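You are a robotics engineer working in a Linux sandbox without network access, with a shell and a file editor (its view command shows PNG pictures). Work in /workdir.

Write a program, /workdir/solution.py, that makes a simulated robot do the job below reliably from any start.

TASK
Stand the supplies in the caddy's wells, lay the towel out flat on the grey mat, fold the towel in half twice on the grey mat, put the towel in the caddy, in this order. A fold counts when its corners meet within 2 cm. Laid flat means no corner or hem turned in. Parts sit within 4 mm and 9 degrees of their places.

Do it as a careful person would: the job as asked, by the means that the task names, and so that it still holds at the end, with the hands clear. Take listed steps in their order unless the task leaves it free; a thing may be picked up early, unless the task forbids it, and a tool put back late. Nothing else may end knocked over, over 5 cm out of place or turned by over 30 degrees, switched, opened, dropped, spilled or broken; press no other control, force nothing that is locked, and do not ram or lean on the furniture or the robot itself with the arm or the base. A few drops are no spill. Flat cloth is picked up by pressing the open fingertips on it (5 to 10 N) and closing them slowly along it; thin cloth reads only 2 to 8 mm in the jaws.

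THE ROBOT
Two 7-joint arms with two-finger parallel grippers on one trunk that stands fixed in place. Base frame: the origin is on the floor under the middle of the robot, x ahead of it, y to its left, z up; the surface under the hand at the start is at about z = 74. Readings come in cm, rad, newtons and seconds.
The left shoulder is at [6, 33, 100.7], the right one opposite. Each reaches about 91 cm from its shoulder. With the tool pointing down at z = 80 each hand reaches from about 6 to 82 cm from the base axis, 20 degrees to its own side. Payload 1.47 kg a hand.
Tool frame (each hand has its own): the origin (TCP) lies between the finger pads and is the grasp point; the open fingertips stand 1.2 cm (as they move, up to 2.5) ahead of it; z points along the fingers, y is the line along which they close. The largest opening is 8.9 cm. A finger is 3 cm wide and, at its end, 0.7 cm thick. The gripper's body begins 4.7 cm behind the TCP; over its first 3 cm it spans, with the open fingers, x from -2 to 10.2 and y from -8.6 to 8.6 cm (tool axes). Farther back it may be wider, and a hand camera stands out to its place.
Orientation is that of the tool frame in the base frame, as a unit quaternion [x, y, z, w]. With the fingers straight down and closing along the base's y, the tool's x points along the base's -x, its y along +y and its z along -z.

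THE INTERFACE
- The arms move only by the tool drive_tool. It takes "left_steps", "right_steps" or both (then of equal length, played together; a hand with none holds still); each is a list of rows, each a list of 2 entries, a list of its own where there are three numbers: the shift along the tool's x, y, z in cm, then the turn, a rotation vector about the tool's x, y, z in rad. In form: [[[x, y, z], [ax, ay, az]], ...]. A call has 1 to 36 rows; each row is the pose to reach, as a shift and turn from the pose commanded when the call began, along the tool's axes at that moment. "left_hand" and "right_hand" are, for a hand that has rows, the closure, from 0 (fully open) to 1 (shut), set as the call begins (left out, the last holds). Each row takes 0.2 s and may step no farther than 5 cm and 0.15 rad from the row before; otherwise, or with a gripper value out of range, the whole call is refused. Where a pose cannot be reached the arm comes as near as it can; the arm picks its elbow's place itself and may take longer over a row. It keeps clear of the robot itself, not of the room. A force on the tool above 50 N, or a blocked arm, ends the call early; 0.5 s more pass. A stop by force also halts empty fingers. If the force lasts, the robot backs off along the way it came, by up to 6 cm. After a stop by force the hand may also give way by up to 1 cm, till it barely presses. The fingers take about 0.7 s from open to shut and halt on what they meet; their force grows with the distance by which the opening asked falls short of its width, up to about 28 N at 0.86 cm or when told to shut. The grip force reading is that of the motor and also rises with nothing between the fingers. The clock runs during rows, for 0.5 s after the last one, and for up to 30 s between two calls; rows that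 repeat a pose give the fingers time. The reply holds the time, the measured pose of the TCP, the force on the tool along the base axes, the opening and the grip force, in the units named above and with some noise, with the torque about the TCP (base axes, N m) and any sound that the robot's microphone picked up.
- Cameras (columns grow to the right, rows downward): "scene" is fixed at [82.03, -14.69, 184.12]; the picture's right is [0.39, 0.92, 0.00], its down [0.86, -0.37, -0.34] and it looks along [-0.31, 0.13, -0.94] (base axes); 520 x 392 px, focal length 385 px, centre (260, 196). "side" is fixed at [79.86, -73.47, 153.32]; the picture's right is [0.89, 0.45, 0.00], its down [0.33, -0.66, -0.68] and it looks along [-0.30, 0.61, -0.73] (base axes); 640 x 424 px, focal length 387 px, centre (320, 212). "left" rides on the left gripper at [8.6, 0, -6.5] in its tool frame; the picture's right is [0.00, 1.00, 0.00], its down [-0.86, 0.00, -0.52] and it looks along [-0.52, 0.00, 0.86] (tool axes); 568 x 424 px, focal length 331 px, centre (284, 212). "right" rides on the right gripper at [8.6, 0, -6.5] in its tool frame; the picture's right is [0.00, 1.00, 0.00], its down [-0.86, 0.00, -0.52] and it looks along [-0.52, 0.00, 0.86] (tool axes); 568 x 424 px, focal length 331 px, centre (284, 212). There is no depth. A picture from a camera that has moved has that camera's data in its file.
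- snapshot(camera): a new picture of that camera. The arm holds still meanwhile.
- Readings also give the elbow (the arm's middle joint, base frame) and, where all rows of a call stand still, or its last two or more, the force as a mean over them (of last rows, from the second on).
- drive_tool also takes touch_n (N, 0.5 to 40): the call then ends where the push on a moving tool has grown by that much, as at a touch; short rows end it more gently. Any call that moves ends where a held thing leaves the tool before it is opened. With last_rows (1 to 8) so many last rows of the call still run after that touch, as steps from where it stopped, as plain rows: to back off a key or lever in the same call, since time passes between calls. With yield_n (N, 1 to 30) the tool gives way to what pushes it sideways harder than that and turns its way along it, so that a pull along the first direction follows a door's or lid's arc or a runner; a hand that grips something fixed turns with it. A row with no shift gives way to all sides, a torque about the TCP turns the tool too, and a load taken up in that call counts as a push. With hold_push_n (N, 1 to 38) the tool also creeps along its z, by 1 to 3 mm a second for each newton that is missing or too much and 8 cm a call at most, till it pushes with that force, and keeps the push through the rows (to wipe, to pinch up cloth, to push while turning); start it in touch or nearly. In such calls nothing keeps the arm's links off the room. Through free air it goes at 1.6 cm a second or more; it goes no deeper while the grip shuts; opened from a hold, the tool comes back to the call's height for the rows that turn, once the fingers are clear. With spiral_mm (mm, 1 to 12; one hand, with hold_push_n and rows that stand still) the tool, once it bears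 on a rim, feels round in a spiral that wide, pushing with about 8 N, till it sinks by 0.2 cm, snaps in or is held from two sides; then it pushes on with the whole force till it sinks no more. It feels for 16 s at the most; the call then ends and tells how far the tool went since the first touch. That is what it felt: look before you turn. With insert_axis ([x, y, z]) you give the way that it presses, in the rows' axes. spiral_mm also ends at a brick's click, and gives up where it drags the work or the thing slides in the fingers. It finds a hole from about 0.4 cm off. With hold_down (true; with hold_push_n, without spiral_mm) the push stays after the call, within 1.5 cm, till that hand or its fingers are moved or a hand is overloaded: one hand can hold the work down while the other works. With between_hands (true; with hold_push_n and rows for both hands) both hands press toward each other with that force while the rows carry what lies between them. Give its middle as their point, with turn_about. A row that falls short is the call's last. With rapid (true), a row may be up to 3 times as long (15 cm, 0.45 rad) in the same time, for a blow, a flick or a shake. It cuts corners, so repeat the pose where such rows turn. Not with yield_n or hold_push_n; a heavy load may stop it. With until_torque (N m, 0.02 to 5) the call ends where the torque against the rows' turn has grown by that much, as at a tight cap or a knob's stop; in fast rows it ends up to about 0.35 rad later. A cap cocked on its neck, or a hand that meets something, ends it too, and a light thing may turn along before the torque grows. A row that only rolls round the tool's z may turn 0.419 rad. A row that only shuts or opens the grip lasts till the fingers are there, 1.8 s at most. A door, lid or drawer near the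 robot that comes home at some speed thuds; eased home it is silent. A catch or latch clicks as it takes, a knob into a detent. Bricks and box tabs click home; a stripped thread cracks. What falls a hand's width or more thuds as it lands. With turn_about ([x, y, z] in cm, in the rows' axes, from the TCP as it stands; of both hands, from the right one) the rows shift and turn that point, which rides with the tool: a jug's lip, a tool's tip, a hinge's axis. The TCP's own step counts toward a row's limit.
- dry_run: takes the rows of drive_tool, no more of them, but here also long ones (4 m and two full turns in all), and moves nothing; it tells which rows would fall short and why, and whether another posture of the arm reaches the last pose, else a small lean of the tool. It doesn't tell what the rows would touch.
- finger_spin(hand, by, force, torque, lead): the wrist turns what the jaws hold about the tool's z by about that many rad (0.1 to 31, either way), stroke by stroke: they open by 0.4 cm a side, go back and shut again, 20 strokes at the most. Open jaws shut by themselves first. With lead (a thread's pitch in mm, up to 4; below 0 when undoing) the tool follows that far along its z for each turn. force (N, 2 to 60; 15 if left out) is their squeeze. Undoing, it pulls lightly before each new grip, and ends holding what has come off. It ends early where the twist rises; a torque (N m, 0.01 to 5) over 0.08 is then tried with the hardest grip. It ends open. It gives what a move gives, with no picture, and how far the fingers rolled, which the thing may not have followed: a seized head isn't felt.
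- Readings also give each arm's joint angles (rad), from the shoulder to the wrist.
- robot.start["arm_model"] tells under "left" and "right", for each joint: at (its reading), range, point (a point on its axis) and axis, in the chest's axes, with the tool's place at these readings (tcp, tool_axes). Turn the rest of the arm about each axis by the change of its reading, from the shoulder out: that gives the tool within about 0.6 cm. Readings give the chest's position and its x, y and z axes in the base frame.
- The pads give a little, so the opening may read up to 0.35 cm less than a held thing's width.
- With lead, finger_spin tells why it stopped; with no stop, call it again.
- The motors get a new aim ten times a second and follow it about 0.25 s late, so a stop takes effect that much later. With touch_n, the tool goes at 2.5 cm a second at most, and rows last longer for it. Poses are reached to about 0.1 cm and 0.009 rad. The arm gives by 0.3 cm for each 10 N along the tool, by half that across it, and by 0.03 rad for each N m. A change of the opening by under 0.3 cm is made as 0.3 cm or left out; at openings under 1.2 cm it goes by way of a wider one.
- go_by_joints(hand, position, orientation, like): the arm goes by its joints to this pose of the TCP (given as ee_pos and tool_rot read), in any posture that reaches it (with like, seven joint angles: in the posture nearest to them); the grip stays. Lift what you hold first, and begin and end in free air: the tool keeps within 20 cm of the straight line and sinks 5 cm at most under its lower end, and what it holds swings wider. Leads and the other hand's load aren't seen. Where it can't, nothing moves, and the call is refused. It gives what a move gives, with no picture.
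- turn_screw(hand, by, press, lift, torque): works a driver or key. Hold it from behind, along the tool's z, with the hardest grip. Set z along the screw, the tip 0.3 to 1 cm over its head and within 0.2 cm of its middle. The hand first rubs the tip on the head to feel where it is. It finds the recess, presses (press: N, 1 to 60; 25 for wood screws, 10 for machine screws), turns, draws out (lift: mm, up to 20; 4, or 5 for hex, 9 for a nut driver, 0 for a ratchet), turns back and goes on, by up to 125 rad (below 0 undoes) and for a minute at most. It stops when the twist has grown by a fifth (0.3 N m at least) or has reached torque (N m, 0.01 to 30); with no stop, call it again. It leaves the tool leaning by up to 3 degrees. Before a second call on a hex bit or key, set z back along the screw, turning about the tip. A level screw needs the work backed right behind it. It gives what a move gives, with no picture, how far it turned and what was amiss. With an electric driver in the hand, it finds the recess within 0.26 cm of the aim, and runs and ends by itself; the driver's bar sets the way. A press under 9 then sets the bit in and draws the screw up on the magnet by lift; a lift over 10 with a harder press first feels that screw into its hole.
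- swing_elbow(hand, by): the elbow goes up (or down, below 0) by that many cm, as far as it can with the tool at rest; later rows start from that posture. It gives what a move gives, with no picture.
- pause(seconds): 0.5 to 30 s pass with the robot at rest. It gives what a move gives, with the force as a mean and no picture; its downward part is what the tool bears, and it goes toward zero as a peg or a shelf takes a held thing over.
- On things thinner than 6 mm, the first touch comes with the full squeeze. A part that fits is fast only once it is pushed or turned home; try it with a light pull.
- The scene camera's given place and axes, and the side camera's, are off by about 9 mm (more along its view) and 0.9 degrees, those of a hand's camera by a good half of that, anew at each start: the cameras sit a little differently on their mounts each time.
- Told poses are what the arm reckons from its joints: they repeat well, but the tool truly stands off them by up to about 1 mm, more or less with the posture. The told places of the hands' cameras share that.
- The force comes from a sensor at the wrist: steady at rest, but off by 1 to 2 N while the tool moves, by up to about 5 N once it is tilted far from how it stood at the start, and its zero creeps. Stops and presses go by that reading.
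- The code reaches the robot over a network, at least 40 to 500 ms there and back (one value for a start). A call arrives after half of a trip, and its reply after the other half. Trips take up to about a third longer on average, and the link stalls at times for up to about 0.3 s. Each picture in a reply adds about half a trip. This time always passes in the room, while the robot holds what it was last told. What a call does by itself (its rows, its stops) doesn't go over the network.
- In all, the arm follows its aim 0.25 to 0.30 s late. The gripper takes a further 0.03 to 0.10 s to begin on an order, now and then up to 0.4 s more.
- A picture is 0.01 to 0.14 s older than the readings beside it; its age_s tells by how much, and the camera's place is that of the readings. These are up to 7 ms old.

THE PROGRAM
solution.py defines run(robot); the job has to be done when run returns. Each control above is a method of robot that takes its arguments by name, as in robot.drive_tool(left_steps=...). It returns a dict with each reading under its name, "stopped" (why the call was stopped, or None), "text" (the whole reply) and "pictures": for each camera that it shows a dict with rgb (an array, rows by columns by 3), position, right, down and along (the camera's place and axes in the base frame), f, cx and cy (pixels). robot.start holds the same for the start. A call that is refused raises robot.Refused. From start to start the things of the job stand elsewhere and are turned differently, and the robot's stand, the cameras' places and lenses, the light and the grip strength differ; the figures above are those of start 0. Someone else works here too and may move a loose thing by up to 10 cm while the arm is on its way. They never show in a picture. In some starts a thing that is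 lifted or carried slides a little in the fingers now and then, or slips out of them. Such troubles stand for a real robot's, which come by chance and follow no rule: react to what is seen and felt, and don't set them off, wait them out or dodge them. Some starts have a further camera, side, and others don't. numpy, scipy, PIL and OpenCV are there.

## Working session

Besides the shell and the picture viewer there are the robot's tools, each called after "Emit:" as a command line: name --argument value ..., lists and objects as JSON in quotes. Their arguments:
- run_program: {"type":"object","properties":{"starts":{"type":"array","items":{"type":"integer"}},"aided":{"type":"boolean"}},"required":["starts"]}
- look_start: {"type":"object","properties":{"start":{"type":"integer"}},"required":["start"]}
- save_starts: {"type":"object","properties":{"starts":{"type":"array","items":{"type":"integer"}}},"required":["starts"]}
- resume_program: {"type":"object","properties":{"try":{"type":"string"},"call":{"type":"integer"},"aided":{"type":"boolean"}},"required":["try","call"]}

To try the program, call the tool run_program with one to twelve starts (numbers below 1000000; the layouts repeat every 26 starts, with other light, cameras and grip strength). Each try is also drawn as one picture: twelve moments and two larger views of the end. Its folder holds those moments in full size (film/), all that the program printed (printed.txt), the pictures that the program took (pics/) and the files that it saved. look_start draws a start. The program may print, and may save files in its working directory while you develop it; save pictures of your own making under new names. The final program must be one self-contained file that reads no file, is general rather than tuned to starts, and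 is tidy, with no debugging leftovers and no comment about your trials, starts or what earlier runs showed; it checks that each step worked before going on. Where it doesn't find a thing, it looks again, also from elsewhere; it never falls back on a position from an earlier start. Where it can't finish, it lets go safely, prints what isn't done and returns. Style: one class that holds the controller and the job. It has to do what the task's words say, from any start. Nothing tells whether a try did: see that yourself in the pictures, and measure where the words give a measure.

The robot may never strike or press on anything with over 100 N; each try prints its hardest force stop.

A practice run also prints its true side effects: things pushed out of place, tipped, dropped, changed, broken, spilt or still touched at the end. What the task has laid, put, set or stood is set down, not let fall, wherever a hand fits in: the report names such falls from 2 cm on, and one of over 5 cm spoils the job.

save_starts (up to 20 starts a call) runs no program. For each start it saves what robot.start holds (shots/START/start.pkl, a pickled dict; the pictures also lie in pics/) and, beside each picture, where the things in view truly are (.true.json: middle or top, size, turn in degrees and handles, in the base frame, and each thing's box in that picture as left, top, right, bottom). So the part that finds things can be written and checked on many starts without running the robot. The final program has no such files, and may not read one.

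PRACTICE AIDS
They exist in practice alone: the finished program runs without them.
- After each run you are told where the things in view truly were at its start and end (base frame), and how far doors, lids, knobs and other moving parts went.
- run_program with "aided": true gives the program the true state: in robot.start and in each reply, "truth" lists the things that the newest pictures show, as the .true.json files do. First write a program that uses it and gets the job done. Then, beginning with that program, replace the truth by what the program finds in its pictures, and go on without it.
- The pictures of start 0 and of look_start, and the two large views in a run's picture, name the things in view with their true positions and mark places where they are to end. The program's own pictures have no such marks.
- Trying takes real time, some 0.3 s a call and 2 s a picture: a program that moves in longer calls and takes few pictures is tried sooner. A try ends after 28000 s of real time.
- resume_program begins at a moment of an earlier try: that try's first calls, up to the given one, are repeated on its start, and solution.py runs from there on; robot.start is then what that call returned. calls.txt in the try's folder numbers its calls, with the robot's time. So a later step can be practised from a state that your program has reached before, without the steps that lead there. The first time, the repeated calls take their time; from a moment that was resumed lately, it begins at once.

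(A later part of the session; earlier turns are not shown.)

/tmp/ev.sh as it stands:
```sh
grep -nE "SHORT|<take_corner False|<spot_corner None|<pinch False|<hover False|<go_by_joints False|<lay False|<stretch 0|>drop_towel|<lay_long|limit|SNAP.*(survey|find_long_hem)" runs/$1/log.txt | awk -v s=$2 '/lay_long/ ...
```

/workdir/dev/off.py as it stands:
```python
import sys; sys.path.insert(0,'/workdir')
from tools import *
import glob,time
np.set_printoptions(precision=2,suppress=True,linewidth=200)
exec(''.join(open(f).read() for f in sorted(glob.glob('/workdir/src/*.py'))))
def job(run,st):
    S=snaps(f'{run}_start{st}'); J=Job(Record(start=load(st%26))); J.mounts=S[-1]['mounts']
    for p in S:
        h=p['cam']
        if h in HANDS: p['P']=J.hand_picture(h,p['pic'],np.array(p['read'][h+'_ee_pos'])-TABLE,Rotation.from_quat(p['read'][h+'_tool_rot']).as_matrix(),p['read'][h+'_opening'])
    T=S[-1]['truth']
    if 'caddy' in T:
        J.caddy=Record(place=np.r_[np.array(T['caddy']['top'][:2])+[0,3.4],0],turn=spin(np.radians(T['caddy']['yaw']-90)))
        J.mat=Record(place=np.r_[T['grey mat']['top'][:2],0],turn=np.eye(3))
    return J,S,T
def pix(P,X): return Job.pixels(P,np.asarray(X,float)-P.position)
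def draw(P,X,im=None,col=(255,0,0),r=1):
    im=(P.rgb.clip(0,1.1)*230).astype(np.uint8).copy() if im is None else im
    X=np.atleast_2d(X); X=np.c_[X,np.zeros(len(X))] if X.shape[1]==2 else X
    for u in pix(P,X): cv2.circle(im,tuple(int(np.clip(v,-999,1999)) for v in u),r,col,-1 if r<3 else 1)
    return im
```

Emit:
run_program --starts '[108,124,129,116,143,128,112,115,119,120,122,127]' --aided true

```text
start 108: the program ran to its end; ended at 1051 s after 473 calls; force stops 0; side effects: pc towel is still touched; picture: runs/028_start108/film.png
truly, at the start (base frame, cm): receiver battery middle [51.9, 15.3, 76.8], turned 88.0 degrees; shaft oiler middle [34.5, 15.3, 78.1], turned -85.0 degrees; spares case middle [60.3, 6.3, 76.3], turned 66.0 degrees; grease pot middle [45.4, 13.5, 76.3], turned -109.0 degrees; cell tester middle [67.3, 11.6, 77.2], turned -161.0 degrees; towel middle [65.1, -12.9, 76.4], its own corners [[68.7, -5.7, 74.3], [58.6, -10.6, 74.4], [56.5, -23.7, 74.4], [71.7, -6.3, 76.7]], 22% lying open; grey mat top [49.0, -44.2, 74.0], turned 90.0 degrees; caddy top [39.5, -9.6, 74.4], turned 90.0 degrees; scrap tray middle [50.5, 31.0, 75.5], turned -90.0 degrees; knurled nut middle [33.5, 31.0, 74.9], turned -90.0 degrees; pond caddy middle [39.5, -6.2, 75.5], turned -90.0 degrees; chipped propeller middle [33.5, 38.0, 75.3], turned -90.0 degrees; knurled nut middle [33.5, 45.0, 74.9], turned -90.0 degrees
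truly, at the end (base frame, cm): receiver battery middle [30.0, 4.4, 77.2], turned -2.0 degrees; shaft oiler middle [34.9, 4.2, 78.5], turned -56.0 degrees; spares case middle [40.0, 4.1, 76.7], turned 88.0 degrees; grease pot middle [44.9, 3.9, 76.7], turned -81.0 degrees; cell tester middle [50.0, 3.8, 77.6], turned 89.0 degrees; towel middle [47.5, -42.4, 74.3], its own corners [[32.0, -23.6, 76.8], [61.7, -21.9, 74.3], [64.6, -61.1, 74.7], [33.3, -62.4, 74.8]], 99% lying open; grey mat top [49.0, -44.2, 74.0], turned 90.0 degrees; caddy top [39.6, -9.7, 74.4], turned 88.0 degrees; pond caddy middle [39.7, -6.3, 75.5], turned -92.0 degrees; teal t-shirt middle [47.6, -78.2, 76.6], its own corners (two of the hem, then the upper outer ends) [[42.5, -88.5, 74.2], [40.8, -71.2, 74.7], [46.5, -74.1, 74.1], [47.3, -82.8, 74.1]], the middle of its top edge [48.9, -71.3, 75.1], 22% lying open
sup t=281 22n L h7 h1 S 85n T 100f T 100f t=567 [ 0.3 -1.3] 
 f1 0.1,0.1 0.1,1.2 ok o0.32 o1.15 | f2 0.1,0.2 -0.3,1.6 -0.4,1.0 z1.9 R1.6 ok | f2 0.2,0.2 -0.3,1.5 -0.3,0.6 z2.0 R1.5 ok slid 0.2,0.2 -0.3,1.5 -0.3,0.6 z2.0 R1.5 left0 o0.84 G 
 bin True 0.4,-0.2 1.8,-0.6 1.0,-0.8 z2.4 R1.9 a280 [-10.   -8.4] [10.9  8.5] t=707
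 24n L L h1 h3 S 42n L h4 h6 S 100f t=1028 [3.7 1.6] TIME {'short': 1}

start 124: the program ran to its end; ended at 1050 s after 504 calls; force stops 0; side effects: pc towel is still touched; picture: runs/028_start124/film.png
truly, at the start (base frame, cm): receiver battery middle [62.4, 5.2, 76.8], turned 92.0 degrees; shaft oiler middle [29.1, 2.7, 78.1], turned -62.0 degrees; spares case middle [55.0, 3.0, 76.3], turned -164.0 degrees; grease pot middle [39.8, 5.1, 76.3], turned 91.0 degrees; cell tester middle [46.9, 2.3, 77.2], turned 133.0 degrees; towel middle [68.8, -21.1, 76.4], its own corners [[70.8, -13.6, 74.3], [61.6, -20.3, 74.5], [61.8, -33.4, 74.6], [75.1, -13.4, 76.4]], 22% lying open; grey mat top [49.0, -54.2, 74.0], turned 90.0 degrees; caddy top [39.5, -19.6, 74.4], turned 90.0 degrees; knurled nut middle [33.5, 21.0, 74.9], turned -90.0 degrees; scrap tray middle [50.5, 21.0, 75.5], turned -90.0 degrees; pond caddy middle [39.5, -16.2, 75.5], turned -90.0 degrees; chipped propeller middle [33.5, 28.0, 75.3], turned -90.0 degrees; knurled nut middle [33.5, 35.0, 74.9], turned -90.0 degrees
truly, at the end (base frame, cm): receiver battery middle [29.5, -5.4, 77.2], turned 179.0 degrees; shaft oiler middle [34.6, -5.4, 78.5], turned -122.0 degrees; spares case middle [39.5, -5.5, 76.7], turned -91.0 degrees; grease pot middle [44.5, -5.7, 76.7], turned 61.0 degrees; cell tester middle [49.5, -5.7, 77.6], turned -91.0 degrees; towel middle [35.1, -64.1, 75.9], its own corners [[38.4, -73.9, 75.4], [32.9, -49.5, 74.3], [48.6, -65.2, 74.3], [45.5, -64.2, 75.9]], 25% lying open; grey mat top [49.0, -54.2, 74.0], turned 90.0 degrees; caddy top [39.3, -19.4, 74.4], turned 89.0 degrees; pond caddy middle [39.3, -16.0, 75.5], turned -91.0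 degrees; propeller nozzle middle [36.5, 54.0, 75.8], turned -90.0 degrees; teal t-shirt middle [47.6, -88.2, 76.6], its own corners (two of the hem, then the upper outer ends) [[42.5, -98.5, 74.2], [40.8, -81.2, 74.7], [46.5, -84.1, 74.1], [47.3, -92.8, 74.1]], the middle of its top edge [49.0, -81.2, 75.1], 22% lying open; knurled nut middle [33.5, 35.0, 74.9], turned -90.0 degrees
sup t=218 22n L h1 h6 S 89n T 100f T! DROP484 95n A 100f T 93n A 100f w0 T! DROP733 20n L L h6 h2 S! DROP902 26n L h1 h2 S! DROP1030 25n TIME {'short': 6}

start 129: the program ran to its end; ended at 1054 s after 436 calls; force stops 0; side effects: pc towel is still touched; picture: runs/028_start129/film.png
truly, at the start (base frame, cm): receiver battery middle [48.6, 0.6, 76.8], turned 14.0 degrees; shaft oiler middle [37.5, 3.7, 78.1], turned -2.0 degrees; spares case middle [66.7, -1.1, 76.3], turned 2.0 degrees; grease pot middle [79.6, -7.2, 76.3], turned -75.0 degrees; cell tester middle [33.1, -1.5, 77.2], turned -175.0 degrees; towel middle [73.2, -25.7, 76.4], its own corners [[74.4, -18.1, 74.3], [66.1, -25.5, 74.4], [66.8, -38.0, 74.5], [79.1, -17.0, 76.7]], 23% lying open; grey mat top [54.0, -59.2, 74.0], turned 90.0 degrees; caddy top [44.5, -24.6, 74.4], turned 90.0 degrees; knurled nut middle [38.5, 16.0, 74.9], turned -90.0 degrees; scrap tray middle [55.5, 16.0, 75.5], turned -90.0 degrees; chipped propeller middle [38.5, 23.0, 75.3], turned -90.0 degrees; pond caddy middle [44.5, -21.2, 75.5], turned -90.0 degrees; knurled nut middle [38.5, 30.0, 74.9], turned -90.0 degrees; spinner nut middle [38.5, 36.0, 75.2], turned -90.0 degrees
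truly, at the end (base frame, cm): receiver battery middle [34.6, -10.9, 77.2], turned -90.0 degrees; shaft oiler middle [39.6, -10.9, 78.5], turned -2.0 degrees; spares case middle [44.6, -10.9, 76.7], turned 90.0 degrees; grease pot middle [49.6, -11.0, 76.7], turned -105.0 degrees; cell tester middle [54.6, -11.0, 77.6], turned -90.0 degrees; towel middle [50.9, -59.8, 74.7], its own corners [[32.4, -42.0, 75.9], [59.0, -48.9, 74.3], [63.1, -80.0, 74.6], [65.2, -56.1, 74.3]], 51% lying open; grey mat top [54.0, -59.2, 74.0], turned 90.0 degrees; caddy top [44.5, -24.8, 74.4], turned 90.0 degrees; teal t-shirt middle [52.6, -93.2, 76.6], its own corners (two of the hem, then the upper outer ends) [[47.5, -103.5, 74.2], [45.8, -86.2, 74.7], [51.5, -89.1, 74.1], [52.3, -97.8, 74.1]], the middle of its top edge [54.0, -86.3, 75.1], 22% lying open; pond caddy middle [44.5, -21.4, 75.5], turned -90.0 degrees
sup t=695 23n L c!l DROP781 48n L h5 h5 S 58n L L TIME {'short': 2}

start 116: the program ran to its end; ended at 1051 s after 475 calls; force stops 0; side effects: none; picture: runs/028_start116/film.png
truly, at the start (base frame, cm): receiver battery middle [54.7, 12.4, 76.8], turned -6.0 degrees; shaft oiler middle [36.2, 14.7, 78.1], turned 37.0 degrees; spares case middle [72.3, 15.0, 76.3], turned 146.0 degrees; grease pot middle [63.5, 8.3, 76.3], turned -80.0 degrees; cell tester middle [43.0, 14.6, 77.2], turned 0.0 degrees; towel middle [67.4, -13.1, 76.3], its own corners [[68.9, -5.1, 74.6], [60.6, -12.6, 74.4], [61.5, -25.7, 74.4], [73.1, -4.9, 76.4]], 24% lying open; grey mat top [49.0, -44.2, 74.0], turned 90.0 degrees; caddy top [39.5, -9.6, 74.4], turned 90.0 degrees; pond caddy middle [39.5, -6.2, 75.5], turned -90.0 degrees; scrap tray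 middle [50.5, 31.0, 75.5], turned -90.0 degrees; knurled nut middle [33.5, 31.0, 74.9], turned -90.0 degrees; chipped propeller middle [33.5, 38.0, 75.3], turned -90.0 degrees; knurled nut middle [33.5, 45.0, 74.9], turned -90.0 degrees
truly, at the end (base frame, cm): receiver battery middle [29.6, 5.7, 77.2], turned -1.0 degrees; shaft oiler middle [34.6, 5.7, 78.5], turned 66.0 degrees; spares case middle [39.6, 5.6, 76.7], turned 90.0 degrees; grease pot middle [44.6, 5.5, 76.7], turned -55.0 degrees; cell tester middle [49.6, 5.4, 77.6], turned 90.0 degrees; towel middle [55.3, -30.7, 75.2], its own corners [[62.5, -21.8, 76.0], [62.1, -20.2, 75.5], [62.6, -21.0, 74.9], [62.8, -21.2, 74.4]], 27% lying open; grey mat top [49.0, -44.2, 74.0], turned 90.0 degrees; caddy top [39.4, -8.3, 74.4], turned 89.0 degrees; pond caddy middle [39.4, -4.9, 75.5], turned -91.0 degrees; propeller nozzle middle [36.5, 64.0, 75.8], turned -90.0 degrees; spinner nut middle [33.5, 51.0, 75.2], turned -90.0 degrees; knurled nut middle [33.5, 45.0, 74.9], turned -90.0 degrees; chipped propeller middle [33.5, 38.0, 75.3], turned -90.0 degrees
sup t=363 24n L h5 h1 S 100f t=529 [ 2.3 -0. ] 
 f1 -0.3,0.8 -0.1,1.2 ok o0.26 o0.53 | f2 -0.3,0.9 0.2,1.1 0.2,-0.3 z2.0 R1.4 ok left0 o1.09 G 
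 bin True 0.9,-0.3 2.1,-0.1 1.0,-0.3 z3.2 R2.1 a247 [-10.5  -7.7] [9.6 8.6] t=682
 21n L L h6 h2 DROP822 45n L h4 h5 S 100f t=966 [3.4 2.3] 
 f1 -0.3,0.2 -0.7,0.7 ok o0.49 | f2 -0.2,0.2 -0.7,1.0 -0.3,-0.6 z2.0 R1.6 ok TIME {}

start 143: the program ran to its end; ended at 1051 s after 521 calls; force stops 0; side effects: pc towel is still touched; picture: runs/028_start143/film.png
truly, at the start (base frame, cm): receiver battery middle [73.6, 62.5, 76.8], turned -60.0 degrees; shaft oiler middle [46.2, 71.8, 78.1], turned 27.0 degrees; spares case middle [64.6, 73.1, 76.3], turned -6.0 degrees; grease pot middle [30.2, 72.4, 76.3], turned 103.0 degrees; cell tester middle [59.6, 66.3, 77.2], turned -99.0 degrees; towel middle [71.0, 46.9, 76.4], its own corners [[73.5, 54.3, 74.3], [63.8, 48.2, 74.4], [63.7, 35.4, 74.4], [78.1, 54.2, 76.5]], 23% lying open; grey mat top [49.0, 15.8, 74.0], turned 90.0 degrees; caddy top [39.5, 50.4, 74.4], turned 90.0 degrees; pond caddy middle [39.5, 53.8, 75.5], turned -90.0 degrees; teal t-shirt middle [47.6, -18.2, 76.6], its own corners (two of the hem, then the upper outer ends) [[42.5, -28.5, 74.2], [40.8, -11.2, 74.7], [46.5, -14.1, 74.1], [47.2, -22.8, 74.1]], the middle of its top edge [48.9, -11.3, 75.1], 22% lying open
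truly, at the end (base frame, cm): receiver battery middle [29.4, 64.3, 77.2], turned -1.0 degrees; shaft oiler middle [34.4, 64.3, 78.5], turned -4.0 degrees; spares case middle [39.3, 64.2, 76.7], turned 89.0 degrees; grease pot middle [44.3, 64.3, 76.7], turned 43.0 degrees; cell tester middle [49.3, 64.2, 77.6], turned -90.0 degrees; towel middle [55.6, 15.7, 74.6], its own corners [[63.8, 34.9, 74.3], [63.7, 35.6, 74.8], [62.1, -3.5, 76.1], [62.4, -4.7, 74.3]], 53% lying open; grey mat top [49.0, 15.8, 74.0], turned 90.0 degrees; caddy top [39.2, 50.4, 74.4], turned 90.0 degrees; teal t-shirt middle [47.6, -18.2, 76.6], its own corners (two of the hem, then the upper outer ends) [[42.5, -28.5, 74.2], [40.8, -11.2, 74.7], [46.5, -14.1, 74.1], [47.2, -22.8, 74.1]], the middle of its top edge [49.0, -11.2, 75.1], 22% lying open; folded teal t-shirt middle [45.0, -44.7, 77.1], turned -89.0 degrees; folded teal t-shirt middle [46.0, -44.3, 75.0], turned -91.0 degrees
sup t=213 23n L h4 h1 S 89n c!r DROP400 88n c!r DROP458 87n L h6 h1 S 99f t=593 [1.5 0.1] 
 f1 0.0,-0.1 0.0,0.1 ok o0.44 | f2 -0.1,-0.1 -0.2,0.3 0.0,-1.3 z2.0 R1.6 ok left0 o1.12 G 
 bin True 1.5,0.4 2.5,0.0 1.4,-0.6 z4.3 R2.5 a264 [-8.5 -8. ] [10.7  9.1] t=719
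 23n L c!l DROP763 35n c!l DROP771 35n L L h4 h1 S 95n T 100f t=998 [1.1 0.2] 
 f1 -0.1,0.7 -0.2,1.0 ok TIME {}

start 128: the program ran to its end; ended at 1040 s after 501 calls; force stops 0; side effects: none; picture: runs/028_start128/film.png
truly, at the start (base frame, cm): receiver battery middle [42.6, 68.4, 76.8], turned 73.0 degrees; shaft oiler middle [68.6, 69.6, 78.1], turned 29.0 degrees; spares case middle [51.7, 69.2, 76.3], turned -165.0 degrees; grease pot middle [32.8, 69.9, 76.3], turned -82.0 degrees; cell tester middle [64.8, 60.4, 77.2], turned -27.0 degrees; towel middle [71.5, 43.2, 76.4], its own corners [[75.4, 49.7, 74.5], [64.8, 45.9, 74.4], [62.1, 32.8, 74.4], [79.5, 48.7, 76.0]], 23% lying open; grey mat top [54.0, 10.8, 74.0], turned 90.0 degrees; caddy top [44.5, 45.4, 74.4], turned 90.0 degrees; pond caddy middle [44.5, 48.8, 75.5], turned -90.0 degrees
truly, at the end (base frame, cm): receiver battery middle [34.5, 59.3, 77.2], turned 90.0 degrees; shaft oiler middle [39.5, 59.3, 78.5], turned -1.0 degrees; spares case middle [44.4, 59.4, 76.7], turned -90.0 degrees; grease pot middle [49.4, 59.4, 76.7], turned -113.0 degrees; cell tester middle [54.4, 59.3, 77.6], turned 90.0 degrees; towel middle [44.9, 46.2, 76.2], its own corners [[53.3, 39.2, 77.5], [54.3, 38.7, 76.0], [53.4, 38.7, 75.1], [53.3, 39.3, 74.7]], 23% lying open; grey mat top [54.0, 10.8, 74.0], turned 90.0 degrees; caddy top [44.5, 45.4, 74.4], turned 90.0 degrees; pond caddy middle [44.5, 48.8, 75.5], turned -90.0 degrees; folded teal t-shirt middle [50.0, -49.7, 77.1], turned -89.0 degrees
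sup t=218 23n L h1 h2 S 94n T 100f t=431 [ 1.2 -0.8] 
 f1 -0.4,0.4 0.4,1.0 ok o0.37 | f2 -0.4,0.5 -0.1,0.2 -1.2,-1.1 z2.8 R1.8 ok left0 o1.24 G 
 bin True 1.2,0.1 2.0,-0.3 0.9,0.5 z3.7 R2.0 a250 [-8.1 -8.3] [10.9  9.3] t=555
 22n L L L w0 DROP721 41n L L h1 h5 A 100f t=918 [ 1.5 -0.3] 
 f1 0.9,0.3 -0.2,0.4 ok o0.37 | f2 0.9,0.3 0.0,1.4 0.3,-1.1 z1.7 R2.5 ok left0 o0.78 G 
 bin True 0.1,-0.6 1.0,-0.6 0.0,-0.1 z3.5 R1.2 a265 [-9.6 -7.1] [9.9 8.9] t=1039
 {}

start 112: the program ran to its end; ended at 1054 s after 448 calls; force stops 0; side effects: none; picture: runs/028_start112/film.png
truly, at the start (base frame, cm): receiver battery middle [61.8, 27.0, 76.8], turned -125.0 degrees; shaft oiler middle [30.1, 37.3, 78.1], turned -110.0 degrees; spares case middle [64.3, 34.9, 76.3], turned 105.0 degrees; grease pot middle [46.5, 42.0, 76.3], turned 0.0 degrees; cell tester middle [76.1, 40.3, 77.2], turned 67.0 degrees; towel middle [76.6, 12.6, 76.1], its own corners [[73.9, 20.6, 74.3], [68.7, 10.3, 74.9], [73.9, -1.6, 74.3], [88.7, 20.3, 74.3]], 30% lying open; grey mat top [54.0, -19.2, 74.0], turned 90.0 degrees; caddy top [44.5, 15.4, 74.4], turned 90.0 degrees; pond caddy middle [44.5, 18.8, 75.5], turned -90.0 degrees; knurled nut middle [38.5, 56.0, 74.9], turned -90.0 degrees; scrap tray middle [55.5, 56.0, 75.5], turned -90.0 degrees; chipped propeller middle [38.5, 63.0, 75.3], turned -90.0 degrees
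truly, at the end (base frame, cm): receiver battery middle [34.7, 29.4, 77.2], turned -89.0 degrees; shaft oiler middle [39.8, 29.4, 78.5], turned -171.0 degrees; spares case middle [44.8, 29.3, 76.7], turned 90.0 degrees; grease pot middle [49.8, 29.4, 76.7], turned 1.0 degrees; cell tester middle [54.8, 29.4, 77.6], turned 90.0 degrees; towel middle [57.2, -8.7, 75.1], its own corners [[64.1, -0.3, 76.2], [64.5, 1.0, 75.4], [64.7, 1.0, 74.8], [64.4, 0.7, 74.3]], 28% lying open; grey mat top [54.0, -19.2, 74.0], turned 90.0 degrees; caddy top [44.7, 15.5, 74.4], turned 90.0 degrees; pond caddy middle [44.7, 18.9, 75.5], turned -90.0 degrees
sup t=273 30n L h3 h1 S 92n T 100f t=528 [0.5 1. ] 
 f1 -0.6,0.4 0.6,1.4 ok o0.29 o0.48 | f2 -0.6,0.5 -0.2,0.8 -1.1,-0.3 z2.2 R1.4 ok left0 o0.84 G 
 bin True 0.5,0.3 1.4,0.1 0.7,0.6 z3.1 R1.4 a263 [-10.3  -8.1] [9.6 8.7] t=683
 22n L L h3 h3 S 100f T 97f t=961 [-2.2  1.4] 
 f1 0.3,0.3 0.4,0.4 ok o0.44 | f2 0.3,0.3 0.1,0.3 -0.3,-1.0 z2.2 R1.4 ok TIME {}

start 115: the program ran to its end; ended at 945 s after 466 calls; force stops 0; side effects: none; picture: runs/028_start115/film.png
truly, at the start (base frame, cm): receiver battery middle [28.7, 32.4, 76.8], turned -151.0 degrees; shaft oiler middle [43.9, 32.5, 78.1], turned -6.0 degrees; spares case middle [51.1, 34.5, 76.3], turned 65.0 degrees; grease pot middle [57.3, 28.2, 76.3], turned 110.0 degrees; cell tester middle [73.2, 22.6, 77.2], turned -67.0 degrees; towel middle [64.8, 9.7, 76.3], its own corners [[63.2, 17.3, 74.3], [57.4, 7.7, 74.4], [63.5, -4.5, 74.4], [69.1, 20.0, 76.6]], 23% lying open; grey mat top [49.0, -24.2, 74.0], turned 90.0 degrees; caddy top [39.5, 10.4, 74.4], turned 90.0 degrees; pond caddy middle [39.5, 13.8, 75.5], turned -90.0 degrees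; scrap tray middle [50.5, 51.0, 75.5], turned -90.0 degrees; knurled nut middle [33.5, 51.0, 74.9], turned -90.0 degrees; chipped propeller middle [33.5, 58.0, 75.3], turned -90.0 degrees
truly, at the end (base frame, cm): receiver battery middle [29.5, 24.4, 77.2], turned -90.0 degrees; shaft oiler middle [34.6, 24.4, 78.5], turned -7.0 degrees; spares case middle [39.7, 24.3, 76.7], turned 90.0 degrees; grease pot middle [44.6, 24.4, 76.7], turned 110.0 degrees; cell tester middle [49.6, 24.4, 77.6], turned -89.0 degrees; towel middle [40.0, 11.5, 76.7], its own corners [[49.0, 4.0, 76.5], [49.0, 4.5, 77.1], [49.3, 4.6, 74.9], [49.2, 4.4, 75.5]], 20% lying open; grey mat top [49.0, -24.2, 74.0], turned 90.0 degrees; caddy top [39.6, 10.5, 74.4], turned 90.0 degrees; pond caddy middle [39.6, 13.9, 75.5], turned -90.0 degrees; teal t-shirt middle [47.6, -58.2, 76.6], its own corners (two of the hem, then the upper outer ends) [[42.5, -68.5, 74.2], [40.8, -51.2, 74.7], [46.5, -54.1, 74.1], [47.2, -62.8, 74.1]], the middle of its top edge [48.9, -51.3, 75.1], 22% lying open
sup t=229 23n L h5 h4 S 88n T! DROP429 97n A 100f t=507 [ 1.3 -0.6] 
 f1 -0.1,0.3 -0.6,1.1 ok o0.48 | f2 -0.1,0.3 -0.9,0.6 -0.2,-0.7 z2.0 R1.5 ok left0 o0.96 G 
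 bin True 0.4,0.4 1.2,0.9 -0.1,1.0 z2.6 R1.5 a273 [-8.6 -8. ] [10.9  9.4] t=631
 25n L L h3 h1 S 100f t=824 [1.2 1.3] 
 f1 -0.7,0.4 -0.1,1.3 ok o0.4 | f2 -0.7,0.4 -0.1,-0.8 -0.3,-1.5 z2.0 R1.9 ok left0 o1.04 G 
 bin True -0.1,-0.2 -0.3,-0.6 -0.3,-0.1 z3.1 R0.7 a241 [-10.6  -7.7] [9.7 9.3] t=944
 {}

start 119: the program ran to its end; ended at 872 s after 391 calls; force stops 0; side effects: none; picture: runs/028_start119/film.png
truly, at the start (base frame, cm): receiver battery middle [73.7, 24.5, 76.8], turned 15.0 degrees; shaft oiler middle [37.3, 31.5, 78.1], turned -100.0 degrees; spares case middle [61.7, 32.1, 76.3], turned 126.0 degrees; grease pot middle [48.8, 35.5, 76.3], turned 180.0 degrees; cell tester middle [43.5, 35.9, 77.2], turned -74.0 degrees; towel middle [70.0, 11.4, 76.4], its own corners [[72.2, 18.8, 74.3], [62.9, 12.5, 74.4], [62.3, -0.3, 74.6], [77.1, 19.3, 76.9]], 23% lying open; grey mat top [49.0, -24.2, 74.0], turned 90.0 degrees; caddy top [39.5, 10.4, 74.4], turned 90.0 degrees; scrap tray middle [50.5, 51.0, 75.5], turned -90.0 degrees; knurled nut middle [33.5, 51.0, 74.9], turned -90.0 degrees; chipped propeller middle [33.5, 58.0, 75.3], turned -90.0 degrees; pond caddy middle [39.5, 13.8, 75.5], turned -90.0 degrees; knurled nut middle [33.5, 65.0, 74.9], turned -90.0 degrees
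truly, at the end (base frame, cm): receiver battery middle [29.9, 24.7, 77.2], turned -1.0 degrees; shaft oiler middle [34.9, 24.5, 78.5], turned -102.0 degrees; spares case middle [39.9, 24.3, 76.7], turned 89.0 degrees; grease pot middle [44.9, 24.2, 76.7], turned 178.0 degrees; cell tester middle [49.9, 24.1, 77.6], turned -91.0 degrees; towel middle [40.3, 10.8, 76.1], its own corners [[48.6, 3.0, 77.1], [48.9, 3.3, 75.8], [48.7, 2.9, 75.3], [47.0, 2.4, 74.7]], 24% lying open; grey mat top [49.0, -24.2, 74.0], turned 90.0 degrees; caddy top [39.5, 10.5, 74.4], turned 89.0 degrees; pond caddy middle [39.6, 13.9, 75.5], turned -91.0 degrees; teal t-shirt middle [47.6, -58.3, 76.6], its own corners (two of the hem, then the upper outer ends) [[42.4, -68.5, 74.2], [40.8, -51.2, 74.7], [46.5, -54.2, 74.1], [47.2, -62.8, 74.1]], the middle of its top edge [48.9, -51.3, 75.1], 22% lying open
sup t=401 23n L h5 h1 S 81n T 99f T 100n A 100f t=745 [1.3 1.7] 
 f1 -0.3,0.6 -0.7,1.0 ok o0.49 | f2 -0.3,0.5 -0.8,0.7 -0.2,-0.9 z2.0 R1.7 ok left0 o0.99 G 
 bin True 1.7,0.5 1.9,0.9 1.6,0.6 z3.1 R2.1 a272 [-9.6 -7.9] [9.9 8.5] t=870
 {}

start 120: the program ran to its end; ended at 1019 s after 499 calls; force stops 0; side effects: none; picture: runs/028_start120/film.png
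truly, at the start (base frame, cm): receiver battery middle [61.1, 38.0, 76.8], turned -163.0 degrees; shaft oiler middle [37.3, 37.2, 78.1], turned 83.0 degrees; spares case middle [74.5, 36.8, 76.3], turned -176.0 degrees; grease pot middle [45.3, 37.2, 76.3], turned -165.0 degrees; cell tester middle [67.3, 39.5, 77.2], turned -113.0 degrees; towel middle [72.8, 17.8, 76.3], its own corners [[73.6, 25.5, 74.3], [65.6, 17.8, 74.4], [66.9, 4.6, 74.5], [78.7, 26.2, 76.2]], 23% lying open; grey mat top [54.0, -19.2, 74.0], turned 90.0 degrees; caddy top [44.5, 15.4, 74.4], turned 90.0 degrees; knurled nut middle [38.5, 56.0, 74.9], turned -90.0 degrees; chipped propeller middle [38.5, 63.0, 75.3], turned -90.0 degrees; pond caddy middle [44.5, 18.8, 75.5], turned -90.0 degrees; scrap tray middle [55.5, 56.0, 75.5], turned -90.0 degrees; knurled nut middle [38.5, 70.0, 74.9], turned -90.0 degrees
truly, at the end (base frame, cm): receiver battery middle [34.8, 29.5, 77.2], turned 180.0 degrees; shaft oiler middle [39.8, 29.5, 78.5], turned 82.0 degrees; spares case middle [44.8, 29.5, 76.7], turned 90.0 degrees; grease pot middle [49.8, 29.4, 76.7], turned 164.0 degrees; cell tester middle [54.8, 29.4, 77.6], turned -90.0 degrees; towel middle [45.2, 15.7, 76.4], its own corners [[53.2, 8.0, 74.7], [53.0, 7.5, 75.2], [54.1, 7.7, 75.5], [53.1, 7.7, 76.4]], 21% lying open; grey mat top [54.0, -19.2, 74.0], turned 90.0 degrees; caddy top [44.6, 15.5, 74.4], turned 90.0 degrees; pond caddy middle [44.7, 18.9, 75.5], turned -90.0 degrees
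sup t=214 23n L h6 h1 S 83n T 99f T 100f t=515 [ 0.9 -1.6] 
 f1 0.0,0.3 0.3,0.8 ok o0.8 | f2 0.0,0.3 0.0,0.7 -0.1,0.2 z2.1 R0.7 ok left0 o0.92 G 
 bin True 0.5,0.4 1.5,0.1 0.7,0.4 z2.6 R1.5 a249 [-10.6  -8.1] [9.9 8. ] t=640
 21n L L! DROP717 18n L L h7 h4 S 100f t=900 [ 1.1 -0.4] 
 f1 -0.3,0.5 -0.4,0.8 ok o0.57 | f2 -0.3,0.5 -0.5,0.5 0.2,-0.9 z2.1 R1.6 ok left0 o1.15 G 
 bin True -0.2,-0.5 0.9,-0.3 -0.1,-0.3 z2.4 R1.1 a251 [-9.7 -8. ] [9.5 8.6] t=1018
 {}

start 122: the program ran to its end; ended at 1038 s after 489 calls; force stops 0; side effects: none; picture: runs/028_start122/film.png
truly, at the start (base frame, cm): receiver battery middle [76.7, 22.8, 76.8], turned 131.0 degrees; shaft oiler middle [38.2, 33.9, 78.1], turned 13.0 degrees; spares case middle [57.2, 27.0, 76.3], turned 111.0 degrees; grease pot middle [46.0, 34.5, 76.3], turned -112.0 degrees; cell tester middle [27.6, 33.0, 77.2], turned 56.0 degrees; towel middle [68.8, 5.6, 76.4], its own corners [[72.5, 12.4, 74.3], [62.2, 8.1, 74.4], [59.5, -4.6, 74.5], [76.6, 12.0, 76.6]], 23% lying open; grey mat top [49.0, -24.2, 74.0], turned 90.0 degrees; caddy top [39.5, 10.4, 74.4], turned 90.0 degrees; pond caddy middle [39.5, 13.8, 75.5], turned -90.0 degrees; knurled nut middle [33.5, 51.0, 74.9], turned -90.0 degrees
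truly, at the end (base frame, cm): receiver battery middle [29.7, 24.5, 77.2], turned -90.0 degrees; shaft oiler middle [34.6, 24.6, 78.5], turned 12.0 degrees; spares case middle [39.7, 24.4, 76.7], turned 90.0 degrees; grease pot middle [44.6, 24.5, 76.7], turned -47.0 degrees; cell tester middle [49.6, 24.4, 77.6], turned 90.0 degrees; towel middle [40.3, 11.3, 76.0], its own corners [[48.9, 3.6, 76.8], [48.9, 4.2, 77.4], [48.8, 3.7, 75.4], [48.8, 3.8, 76.0]], 24% lying open; grey mat top [49.0, -24.2, 74.0], turned 90.0 degrees; caddy top [39.6, 10.6, 74.4], turned 90.0 degrees; pond caddy middle [39.6, 14.0, 75.5], turned -90.0 degrees; teal t-shirt middle [47.6, -58.2, 76.6], its own corners (two of the hem, then the upper outer ends) [[42.5, -68.5, 74.2], [40.8, -51.2, 74.7], [46.5, -54.1, 74.1], [47.2, -62.8, 74.1]], the middle of its top edge [48.9, -51.3, 75.1], 22% lying open
sup t=281 23n L h3 h1 S 86n T 99n A 100f t=570 [-0.2  0.8] 
 f1 -0.4,0.4 -1.0,0.9 ok o0.44 | f2 -0.5,0.5 -1.4,0.6 -0.4,-0.9 z2.0 R1.8 ok left0 o1.0 G 
 bin True 0.3,-0.2 0.4,0.5 0.2,-0.1 z3.4 R0.7 a280 [-9.7 -7.7] [10.   9.2] t=693
 23n DROP728 24n L L h5 h4 S 100f t=917 [ 0.7 -1.2] 
 f1 -0.5,0.3 -0.5,1.2 ok o0.44 | f2 -0.5,0.3 -0.5,0.0 0.2,-1.1 z1.9 R1.6 ok left0 o0.89 G 
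 bin True 0.0,0.1 0.1,-0.1 0.1,0.5 z3.4 R0.6 a273 [-10.1  -8.1] [9.7 8.7] t=1038
 {}

start 127: the program ran to its end; ended at 871 s after 430 calls; force stops 0; side effects: none; picture: runs/028_start127/film.png
truly, at the start (base frame, cm): receiver battery middle [59.0, 27.3, 76.8], turned 50.0 degrees; shaft oiler middle [32.4, 28.6, 78.1], turned -119.0 degrees; spares case middle [64.8, 36.2, 76.3], turned 104.0 degrees; grease pot middle [71.7, 21.0, 76.3], turned -38.0 degrees; cell tester middle [49.4, 31.0, 77.2], turned 136.0 degrees; towel middle [70.1, 3.5, 76.3], its own corners [[71.5, 11.1, 74.3], [63.5, 4.0, 74.3], [64.6, -9.9, 74.6], [76.4, 11.8, 76.8]], 23% lying open; grey mat top [54.0, -29.2, 74.0], turned 90.0 degrees; caddy top [44.5, 5.4, 74.4], turned 90.0 degrees; knurled nut middle [38.5, 46.0, 74.9], turned -90.0 degrees; scrap tray middle [55.5, 46.0, 75.5], turned -90.0 degrees; pond caddy middle [44.5, 8.8, 75.5], turned -90.0 degrees; chipped propeller middle [38.5, 53.0, 75.3], turned -90.0 degrees; knurled nut middle [38.5, 60.0, 74.9], turned -90.0 degrees
truly, at the end (base frame, cm): receiver battery middle [34.6, 19.2, 77.2], turned 90.0 degrees; shaft oiler middle [39.6, 19.3, 78.5], turned -149.0 degrees; spares case middle [44.5, 19.2, 76.7], turned 90.0 degrees; grease pot middle [49.6, 19.2, 76.7], turned -38.0 degrees; cell tester middle [54.5, 19.3, 77.6], turned 90.0 degrees; towel middle [44.7, 6.7, 76.3], its own corners [[55.1, -1.1, 77.0], [55.7, -1.0, 75.8], [55.0, -0.3, 75.5], [47.0, 11.4, 74.6]], 25% lying open; grey mat top [54.0, -29.2, 74.0], turned 90.0 degrees; caddy top [44.5, 5.4, 74.4], turned 90.0 degrees; pond caddy middle [44.5, 8.8, 75.5], turned -90.0 degrees
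sup t=212 23n L h5 h2 S 100f T! DROP422 100f t=432 [1.3 0. ] 
 f1 -0.4,0.4 0.0,1.3 ok o0.6 | f2 -0.2,0.4 0.3,0.3 0.1,-0.7 z2.0 R1.1 ok left0 o1.15 G 
 bin True 0.8,1.2 1.9,0.7 1.0,0.7 z4.4 R2.0 a248 [-8.2 -8.2] [10.4  8.8] t=563
 22n L L h3 h2 S 100f t=748 [0.4 2.1] 
 f1 -0.3,0.7 -0.3,1.2 ok o0.48 | f2 -0.3,0.7 -0.1,1.2 -0.1,-0.2 z2.0 R1.4 ok left0 o1.12 G 
 bin True 8.0,-11.7 8.7,-12.4 8.1,-12.5 z3.0 R15.1 a294 [-10.5  -6.3] [11.5 10.1] t=871
 {}
```

```bash
cd /workdir; python3 dev/t17.py 028
```

```text
108 pre 0.3,0.0 0.8,1.3 0.2,0.6 | held 0.8,-0.1,-0.0 1.0,0.2,1.1 1.7,-0.1,1.7 1.0,-0.1,3.1 | bin 0.0,0.0,0.7 0.4,0.1,1.4 1.7,0.8,1.8 1.3,0.1,2.4 R1.9
112 pre -0.1,0.8 0.4,0.7 -1.0,0.6 | held 1.1,-0.0,0.7 0.2,0.2,0.6 1.7,-0.1,1.8 -0.7,-0.2,4.8 | bin 0.0,0.0,0.7 0.1,0.6,1.0 0.9,1.1,1.4 0.1,0.9,3.1 R1.4
115 pre 0.1,0.3 -0.2,1.1 -0.6,-0.4 | held 2.3,0.3,0.6 1.6,-0.0,1.0 1.7,-0.1,2.3 0.2,0.1,4.0 | bin 0.0,0.0,0.7 -0.0,0.6,1.2 0.2,1.5,1.5 -0.8,0.6,2.6 R1.5
115 pre -0.2,0.8 -0.6,-0.5 -1.3,-0.8 | held 1.7,-0.3,1.6 1.4,-0.1,2.1 1.2,0.1,3.0 0.5,0.2,3.5 | bin 0.0,0.0,0.9 0.1,-0.2,1.5 0.2,-0.6,2.5 -0.1,-0.3,3.1 R0.7
116 pre 0.4,0.8 0.9,0.6 -0.1,-0.4 | held 0.9,0.2,0.8 1.2,-0.3,0.5 2.0,-0.3,2.5 0.4,0.3,3.4 | bin 0.0,0.0,1.2 0.8,0.4,1.4 1.6,1.4,1.8 0.9,0.5,3.2 R2.1
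119 pre 0.1,0.6 -0.1,1.1 -0.8,-0.5 | held 1.5,-0.2,0.5 1.8,-0.2,2.2 1.3,-0.3,2.8 0.7,0.3,4.1 | bin 0.0,0.0,0.7 0.8,1.6,1.3 0.7,2.0,1.8 0.7,1.6,3.1 R2.1
120 pre 0.2,0.2 0.5,0.5 0.1,0.2 | held 1.0,0.2,1.0 0.8,-0.2,0.8 1.8,-0.2,2.4 0.1,-0.2,4.3 | bin 0.0,0.0,0.8 0.1,0.6,1.1 1.0,1.1,1.5 0.2,0.8,2.6 R1.5
120 pre 0.1,0.6 0.0,0.7 -0.5,-0.8 | held 0.9,0.2,1.2 1.2,-0.2,1.1 1.7,-0.3,2.7 -0.0,-0.2,4.3 | bin 0.0,0.0,0.7 0.2,-0.5,1.2 0.8,0.4,1.5 0.1,-0.3,2.4 R1.1
122 pre 0.0,0.7 -0.6,1.4 -0.9,-0.4 | held 1.8,-0.1,0.4 1.6,-0.1,2.1 0.8,-0.2,2.6 1.1,0.4,3.0 | bin 0.0,0.0,0.7 0.4,0.1,1.9 -0.1,0.6,2.5 0.2,0.1,3.4 R0.7
122 pre -0.1,0.6 -0.4,0.4 -0.6,-0.9 | held 1.5,0.1,1.1 1.5,0.1,1.8 1.2,-0.1,3.8 0.5,0.2,3.7 | bin 0.0,0.0,1.4 -0.1,0.1,2.0 0.1,0.0,2.8 -0.3,0.4,3.4 R0.6
127 pre 0.1,0.4 0.4,0.0 -0.4,-0.6 | held 1.3,0.3,1.4 1.6,-0.0,1.1 2.2,-0.1,2.7 0.8,0.2,3.5 | bin 0.0,0.0,1.8 -0.3,1.4,2.0 0.8,1.8,3.0 0.2,1.2,4.4 R2.0
127 pre 0.3,0.7 0.8,0.9 -0.2,-0.1 | held 2.6,-8.1,-21.7 1.7,-0.3,1.0 2.2,-0.3,1.4 1.4,0.3,2.7 | bin 0.0,0.0,0.6 13.9,-2.6,1.5 14.9,-2.6,1.8 14.6,-3.1,3.0 R15.1
128 pre 0.1,0.6 0.1,0.2 -1.6,0.1 | held 1.8,0.4,0.5 1.7,0.0,1.7 1.6,0.3,3.1 -0.7,-0.3,4.9 | bin 0.0,0.0,0.7 0.8,0.9,1.9 1.6,1.2,2.3 0.3,1.0,3.7 R2.0
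128 pre 0.8,-0.4 1.0,1.0 -0.6,-1.0 | held 0.7,-0.0,0.3 1.2,-0.2,0.7 1.4,-0.0,1.7 -1.0,-0.2,5.0 | bin 0.0,0.0,0.7 0.5,-0.4,1.1 1.1,0.3,2.0 0.1,-0.1,3.5 R1.2
143 pre -0.1,0.0 0.1,0.4 -0.9,-0.9 | held 1.7,-0.2,0.7 1.2,-0.3,2.0 1.8,0.0,2.6 1.0,0.2,2.0 | bin 0.0,0.0,1.0 0.8,1.3,2.8 1.8,1.8,3.9 1.4,0.6,4.3 R2.5
```

View /workdir/v/a.png

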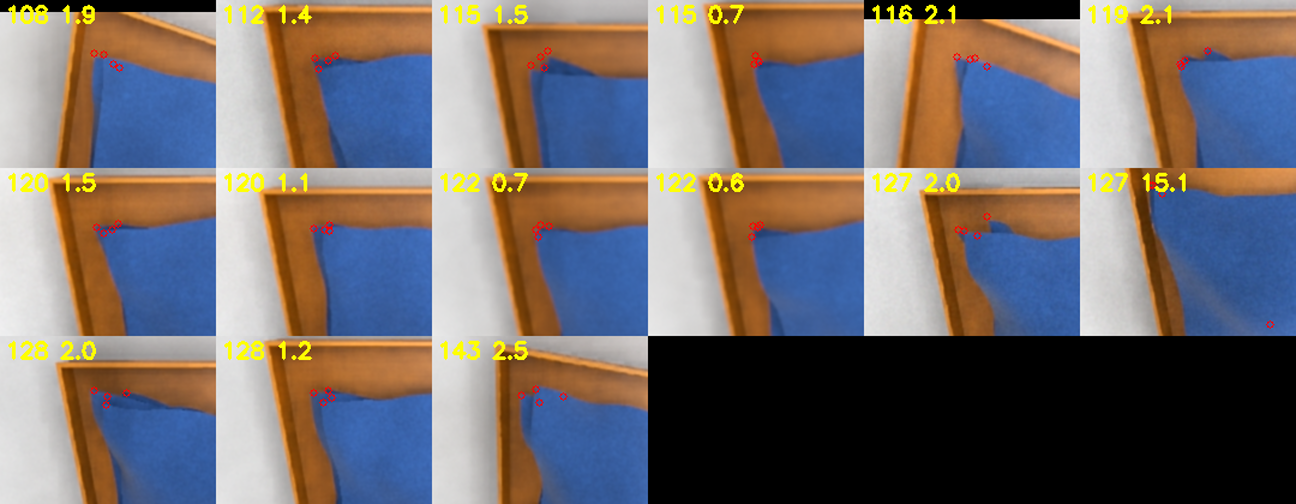

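```bash
cd /workdir; for s in 127 115 122 120 128; do echo == $s; awk '/>take_stack/{c=1} /<stow/{c=0; print "--"} c' runs/028_start$s/log.txt | grep -E "^--|drive" | grep -oE "^--|o=[^ ]+" | tr '\n' ' '; echo; done; awk '/>take_stack/{c++} c==2' runs/028_start127/log.txt | sed 's/  */ /g; s/wall=[0-9]*//' | cut -c1-220 | head -30
```

```text
== 127
o=8.90>8.88 o=None>8.88 o=None>8.93 o=7.50>7.6 o=6>6.0 o=4>4.0 o=0>1.15 o=None>1.15 o=None>1.0 o=None>1.0 o=2.50>2.48 o=3.70>3.72 o=4.80>4.8 o=None>4.8 o=None>4.8 o=8.90>8.83 -- o=8.90>8.88 o=None>8.88 o=None>8.88 o=7.50>7.51 o=6>6.0 o=4>3.92 o=0>1.15 o=None>1.12 o=None>1.08 o=None>1.08 o=2.50>2.48 o=3.70>3.67 o=4.80>4.75 o=None>4.75 o=8.90>8.88 -- 
== 115
o=8.90>8.84 o=None>8.88 o=None>8.88 o=7.50>7.51 o=6>6.01 o=4>3.93 o=0>0.96 o=None>0.96 o=None>0.75 o=None>0.75 o=2.50>2.48 o=3.70>3.68 o=4.80>4.76 o=None>4.76 o=8.90>8.88 -- o=8.90>8.88 o=None>8.88 o=None>8.88 o=7.50>7.36 o=6>5.8 o=4>3.87 o=0>1.04 o=None>1.04 o=None>0.88 o=None>0.88 o=2.50>2.48 o=3.70>3.68 o=4.80>4.8 o=None>4.8 o=8.90>8.88 -- 
== 122
o=8.90>8.88 o=None>8.88 o=None>8.88 o=7.50>7.58 o=6>5.85 o=4>3.96 o=0>1.0 o=None>1.0 o=None>0.89 o=None>0.89 o=2.50>2.48 o=3.70>3.66 o=4.80>4.77 o=None>4.77 o=8.90>8.88 -- o=8.90>8.88 o=None>8.88 o=None>8.92 o=7.50>7.33 o=6>5.92 o=4>3.77 o=0>0.89 o=None>0.89 o=None>0.78 o=None>0.78 o=2.50>2.44 o=3.70>3.63 o=4.80>4.77 o=None>4.77 o=8.90>8.84 -- 
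== 120
o=8.90>8.84 o=None>8.84 o=None>8.88 o=7.50>7.6 o=6>6.01 o=4>3.8 o=0>0.97 o=None>0.92 o=None>0.8 o=None>0.8 o=2.50>2.52 o=3.70>3.72 o=4.80>4.81 o=None>4.81 o=8.90>8.88 -- o=8.90>8.88 o=None>8.88 o=None>8.88 o=7.50>7.6 o=6>5.8 o=4>3.97 o=0>1.15 o=None>1.15 o=None>0.97 o=None>0.97 o=2.50>2.48 o=3.70>3.67 o=4.80>4.77 o=None>4.81 o=8.90>8.88 -- 
== 128
o=8.90>8.87 o=None>8.87 o=None>8.87 o=7.50>7.6 o=6>5.83 o=4>3.97 o=0>1.24 o=None>1.24 o=None>1.27 o=None>1.27 o=2.50>2.48 o=3.70>3.69 o=4.80>4.77 o=None>4.77 o=8.90>8.83 -- o=8.90>8.87 o=None>8.87 o=None>8.93 o=7.50>7.53 o=6>5.95 o=4>3.91 o=0>0.78 o=None>0.78 o=None>0.68 o=None>0.68 o=2.50>2.48 o=3.70>3.69 o=4.80>4.8 o=None>4.8 o=8.90>8.87 -- 
 >take_stack left [69.12 -5.16] [-0.73 -0.69]
 >hover left [67.3 -6.87 7. 3.9 0. 0. ] 8.90
 drive l n=21 t=837 o=8.90>8.88 [67.34 -6.95 7.07 3.9 0.11 -0.07] F [-0.4 -0.2 0.2] q [ 0.5 1. 0.2 0.9 -0.2 1.1 1.4] 
 <hover True
 SNAP 85 left stow/take_stack  [14.7 21.7 2. 14.7 23.1 1.3 14.5 22.6 0.8 14.8 21.9 0.3] 0.27
 drive l n=3 t=841 o=None>8.88 [67.28 -8.15 -0.26 3.9 0.1 -0.08] F [-0.6 -0.3 0.6] q [ 0.5 1.1 0.2 0.9 -0.2 1. 1.4] touch_n 
 drive l n=3 t=842 o=None>8.88 [67.28 -8.15 -0.65 3.9 0.1 -0.08] F [-1.4 0.4 2.9] q [ 0.5 1.2 0.2 0.9 -0.2 1. 1.4] hold_push_n 
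 drive l n=2 t=844 o=7.50>7.51 [67.31 -8.15 -0.25 3.89 0.1 -0.07] F [-2. 1.1 4.8] q [ 0.5 1.2 0.2 0.9 -0.2 1. 1.4] hold_push_n 
 drive l n=2 t=845 o=6>6.0 [67.29 -8.06 0.02 3.89 0.1 -0.07] F [-1.1 1.6 5. ] q [ 0.5 1.2 0.2 0.9 -0.2 1. 1.4] hold_push_n 
 drive l n=2 t=847 o=4>3.92 [67.23 -8.03 0.24 3.89 0.1 -0.07] F [-1.3 1.2 4.4] q [ 0.5 1.1 0.2 0.9 -0.2 1. 1.4] hold_push_n 
 drive l n=2 t=849 o=0>1.15 [67.29 -8.22 0.28 3.89 0.1 -0.08] F [ 1. -1. 4.6] q [ 0.5 1.1 0.2 0.9 -0.2 1. 1.4] hold_push_n 
 drive l n=5 t=850 o=None>1.12 [ 64.35 -10.68 6.78 3.9 0.1 -0.07] F [-0.6 0.2 0.2] q [ 0.5 1. 0.2 0.9 -0.2 1.1 1.5] 
 >shows_cloth left [[67.71 -7.21]
 [67.34 -7.56]
 [66.98 -7.9 ]
 [66.62 -8.24]]
 SNAP 86 left take_stack/shows_cloth  [11.4 19.6 9.5 11.3 20.3 8.2 11. 20. 7.8 11.8 20.1 7.4] 0.21
 <shows_cloth False
 <take_stack True
 drive l n=27 t=857 o=None>1.08 [36.81 11.57 31.03 2.37 -0. -0. ] F [-0.3 -0.3 -0.2] q [ 0.4 -0.4 0.2 2.1 0.1 1.4 -0.2] 
 SNAP 87 left stow_towel/stow  [-16.6 39.6 33.7 -15.6 39.4 32.4 -15.9 39.8 32. -9.9 44.7 9.3] 0.13
 >fit [pic] [44.37 8.83 0. ] (yaw1 z[0. 0. 1.]) 0.50
 <fit {place=[44.46 8.71 0. ] turn=(yaw0 z[0. 0. 1.]) score=0.20}
 drive l n=22 t=862 o=None>1.08 [52.81 -0.63 0.86 2.37 -0. 0. ] F [-0.4 -0.3 0.5] q [ 0.5 0.6 0.2 1.8 -0.1 0.8 -0.1] 
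 drive l n=2 t=863 o=2.50>2.48 [52.8 -0.61 0.86 2.37 -0. -0. ] F [-0.5 -0.2 0.1] q [ 0.5 0.6 0.2 1.8 -0.1 0.8 -0.1] 
 drive l n=2 t=864 o=3.70>3.67 [52.8 -0.61 0.87 2.37 -0. -0. ] F [-0.5 -0.3 0.1] q [ 0.5 0.6 0.2 1.8 -0.1 0.8 -0.1] 
 drive l n=2 t=866 o=4.80>4.75 [52.8 -0.61 0.87 2.37 -0. -0. ] F [-0.4 -0.5 0. ] q [ 0.5 0.6 0.2 1.8 -0.1 0.8 -0.1] 
 drive l n=5 t=867 o=None>4.75 [52.71 -0.6 10.91 2.37 -0. -0. ] F [-0.5 -0.3 -0.1] q [ 0.4 0.5 0.2 1.7 -0.1 1. -0.1] 
 drive l n=13 t=871 o=8.90>8.88 [44.59 2.64 25.63 1.58 0. 0. ] F [-0.4 0. 0. ] q [ 0.4 0. 0.3 1.8 -0. 1.3 -0.9] 
 SNAP 88 left stow/look_at_caddy  [ 0.9 28.1 3. 1.5 28.2 1.8 0.8 28.9 1.5 -7.2 40.6 0.6] 0.25
```

```bash
cd /workdir; sh /tmp/ev.sh 028_start124 70
```

```text
384: <lay_long True
386: SNAP 43 right find_diagonal/survey 
438: SNAP 46 right spread/find_long_hem 
485: SNAP 48 right spread/survey 
549:SHORT {'left': ([ 22.55, -35.07, 10.96, 1.57, 0.02, -0.04]), 'right': ([ 22.3 , -71.52, 10.91, 1.57, 0.01, -0.01])} ['left hand row 4 (row 4: the arm would meet the other arm; short by 0.9 cm and 0.0 rad)']
552:SHORT {'left': ([ 23.58, -35.06, 30. , 1.57, 0.02, -0.04])} ['left hand row 4 (row 4: the arm would meet the other arm; short by 2.1 cm and 0.017 rad)']
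558: SNAP 51 right spread/survey 
560: SNAP 52 right spread/survey 
620: <lay False
621: >drop_towel
631: SNAP 55 right spread/survey 
698: SNAP 58 right spread/survey 
763: SNAP 61 right spread/survey 
765: SNAP 62 right spread/survey 
832: SNAP 65 right spread/survey 
893: <stretch 0
894: <lay False
895: >drop_towel
905: SNAP 68 right spread/survey 
937: <lay_long True
939: SNAP 70 right find_diagonal/survey 
960: <lay_long True
962: SNAP 72 right find_diagonal/survey 
1018: SNAP 75 right spread/find_long_hem 
1051:SHORT {'left': ([ 24.11, -35.09, 34. , 2.66, 0. , 0. ]), 'right': ([ 24. , -69.38, 34. , 2.09, 0. , 0. ])} ['left hand row 5 (row 5: the arm would meet the other arm; short by 1.9 cm and 0.035 rad)']
1052: <lay False
1054: >drop_towel
1056:SHORT {'left': ([ 37.59, -41.84, 4. , 2.66, 0. , 0. ])} []
1067: SNAP 77 right spread/survey 
1099: <lay_long True
1101: SNAP 79 right find_diagonal/survey 
1120: <go_by_joints False
1155: SNAP 82 right spread/find_long_hem 
1194:SHORT {'left': ([ 24.11, -35.09, 34. , 1.66, 0. , 0. ]), 'right': ([ 24. , -68.88, 34. , 1.91, 0. , 0. ])} ['left hand row 3 (row 3: the arm would meet the other arm; short by 1.7 cm and 0.017 rad)']
1195: <lay False
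1197: >drop_towel
1199:SHORT {'left': ([ 37.59, -41.84, 4. , 1.66, 0. , 0. ])} []
1210: SNAP 84 right spread/survey 
```

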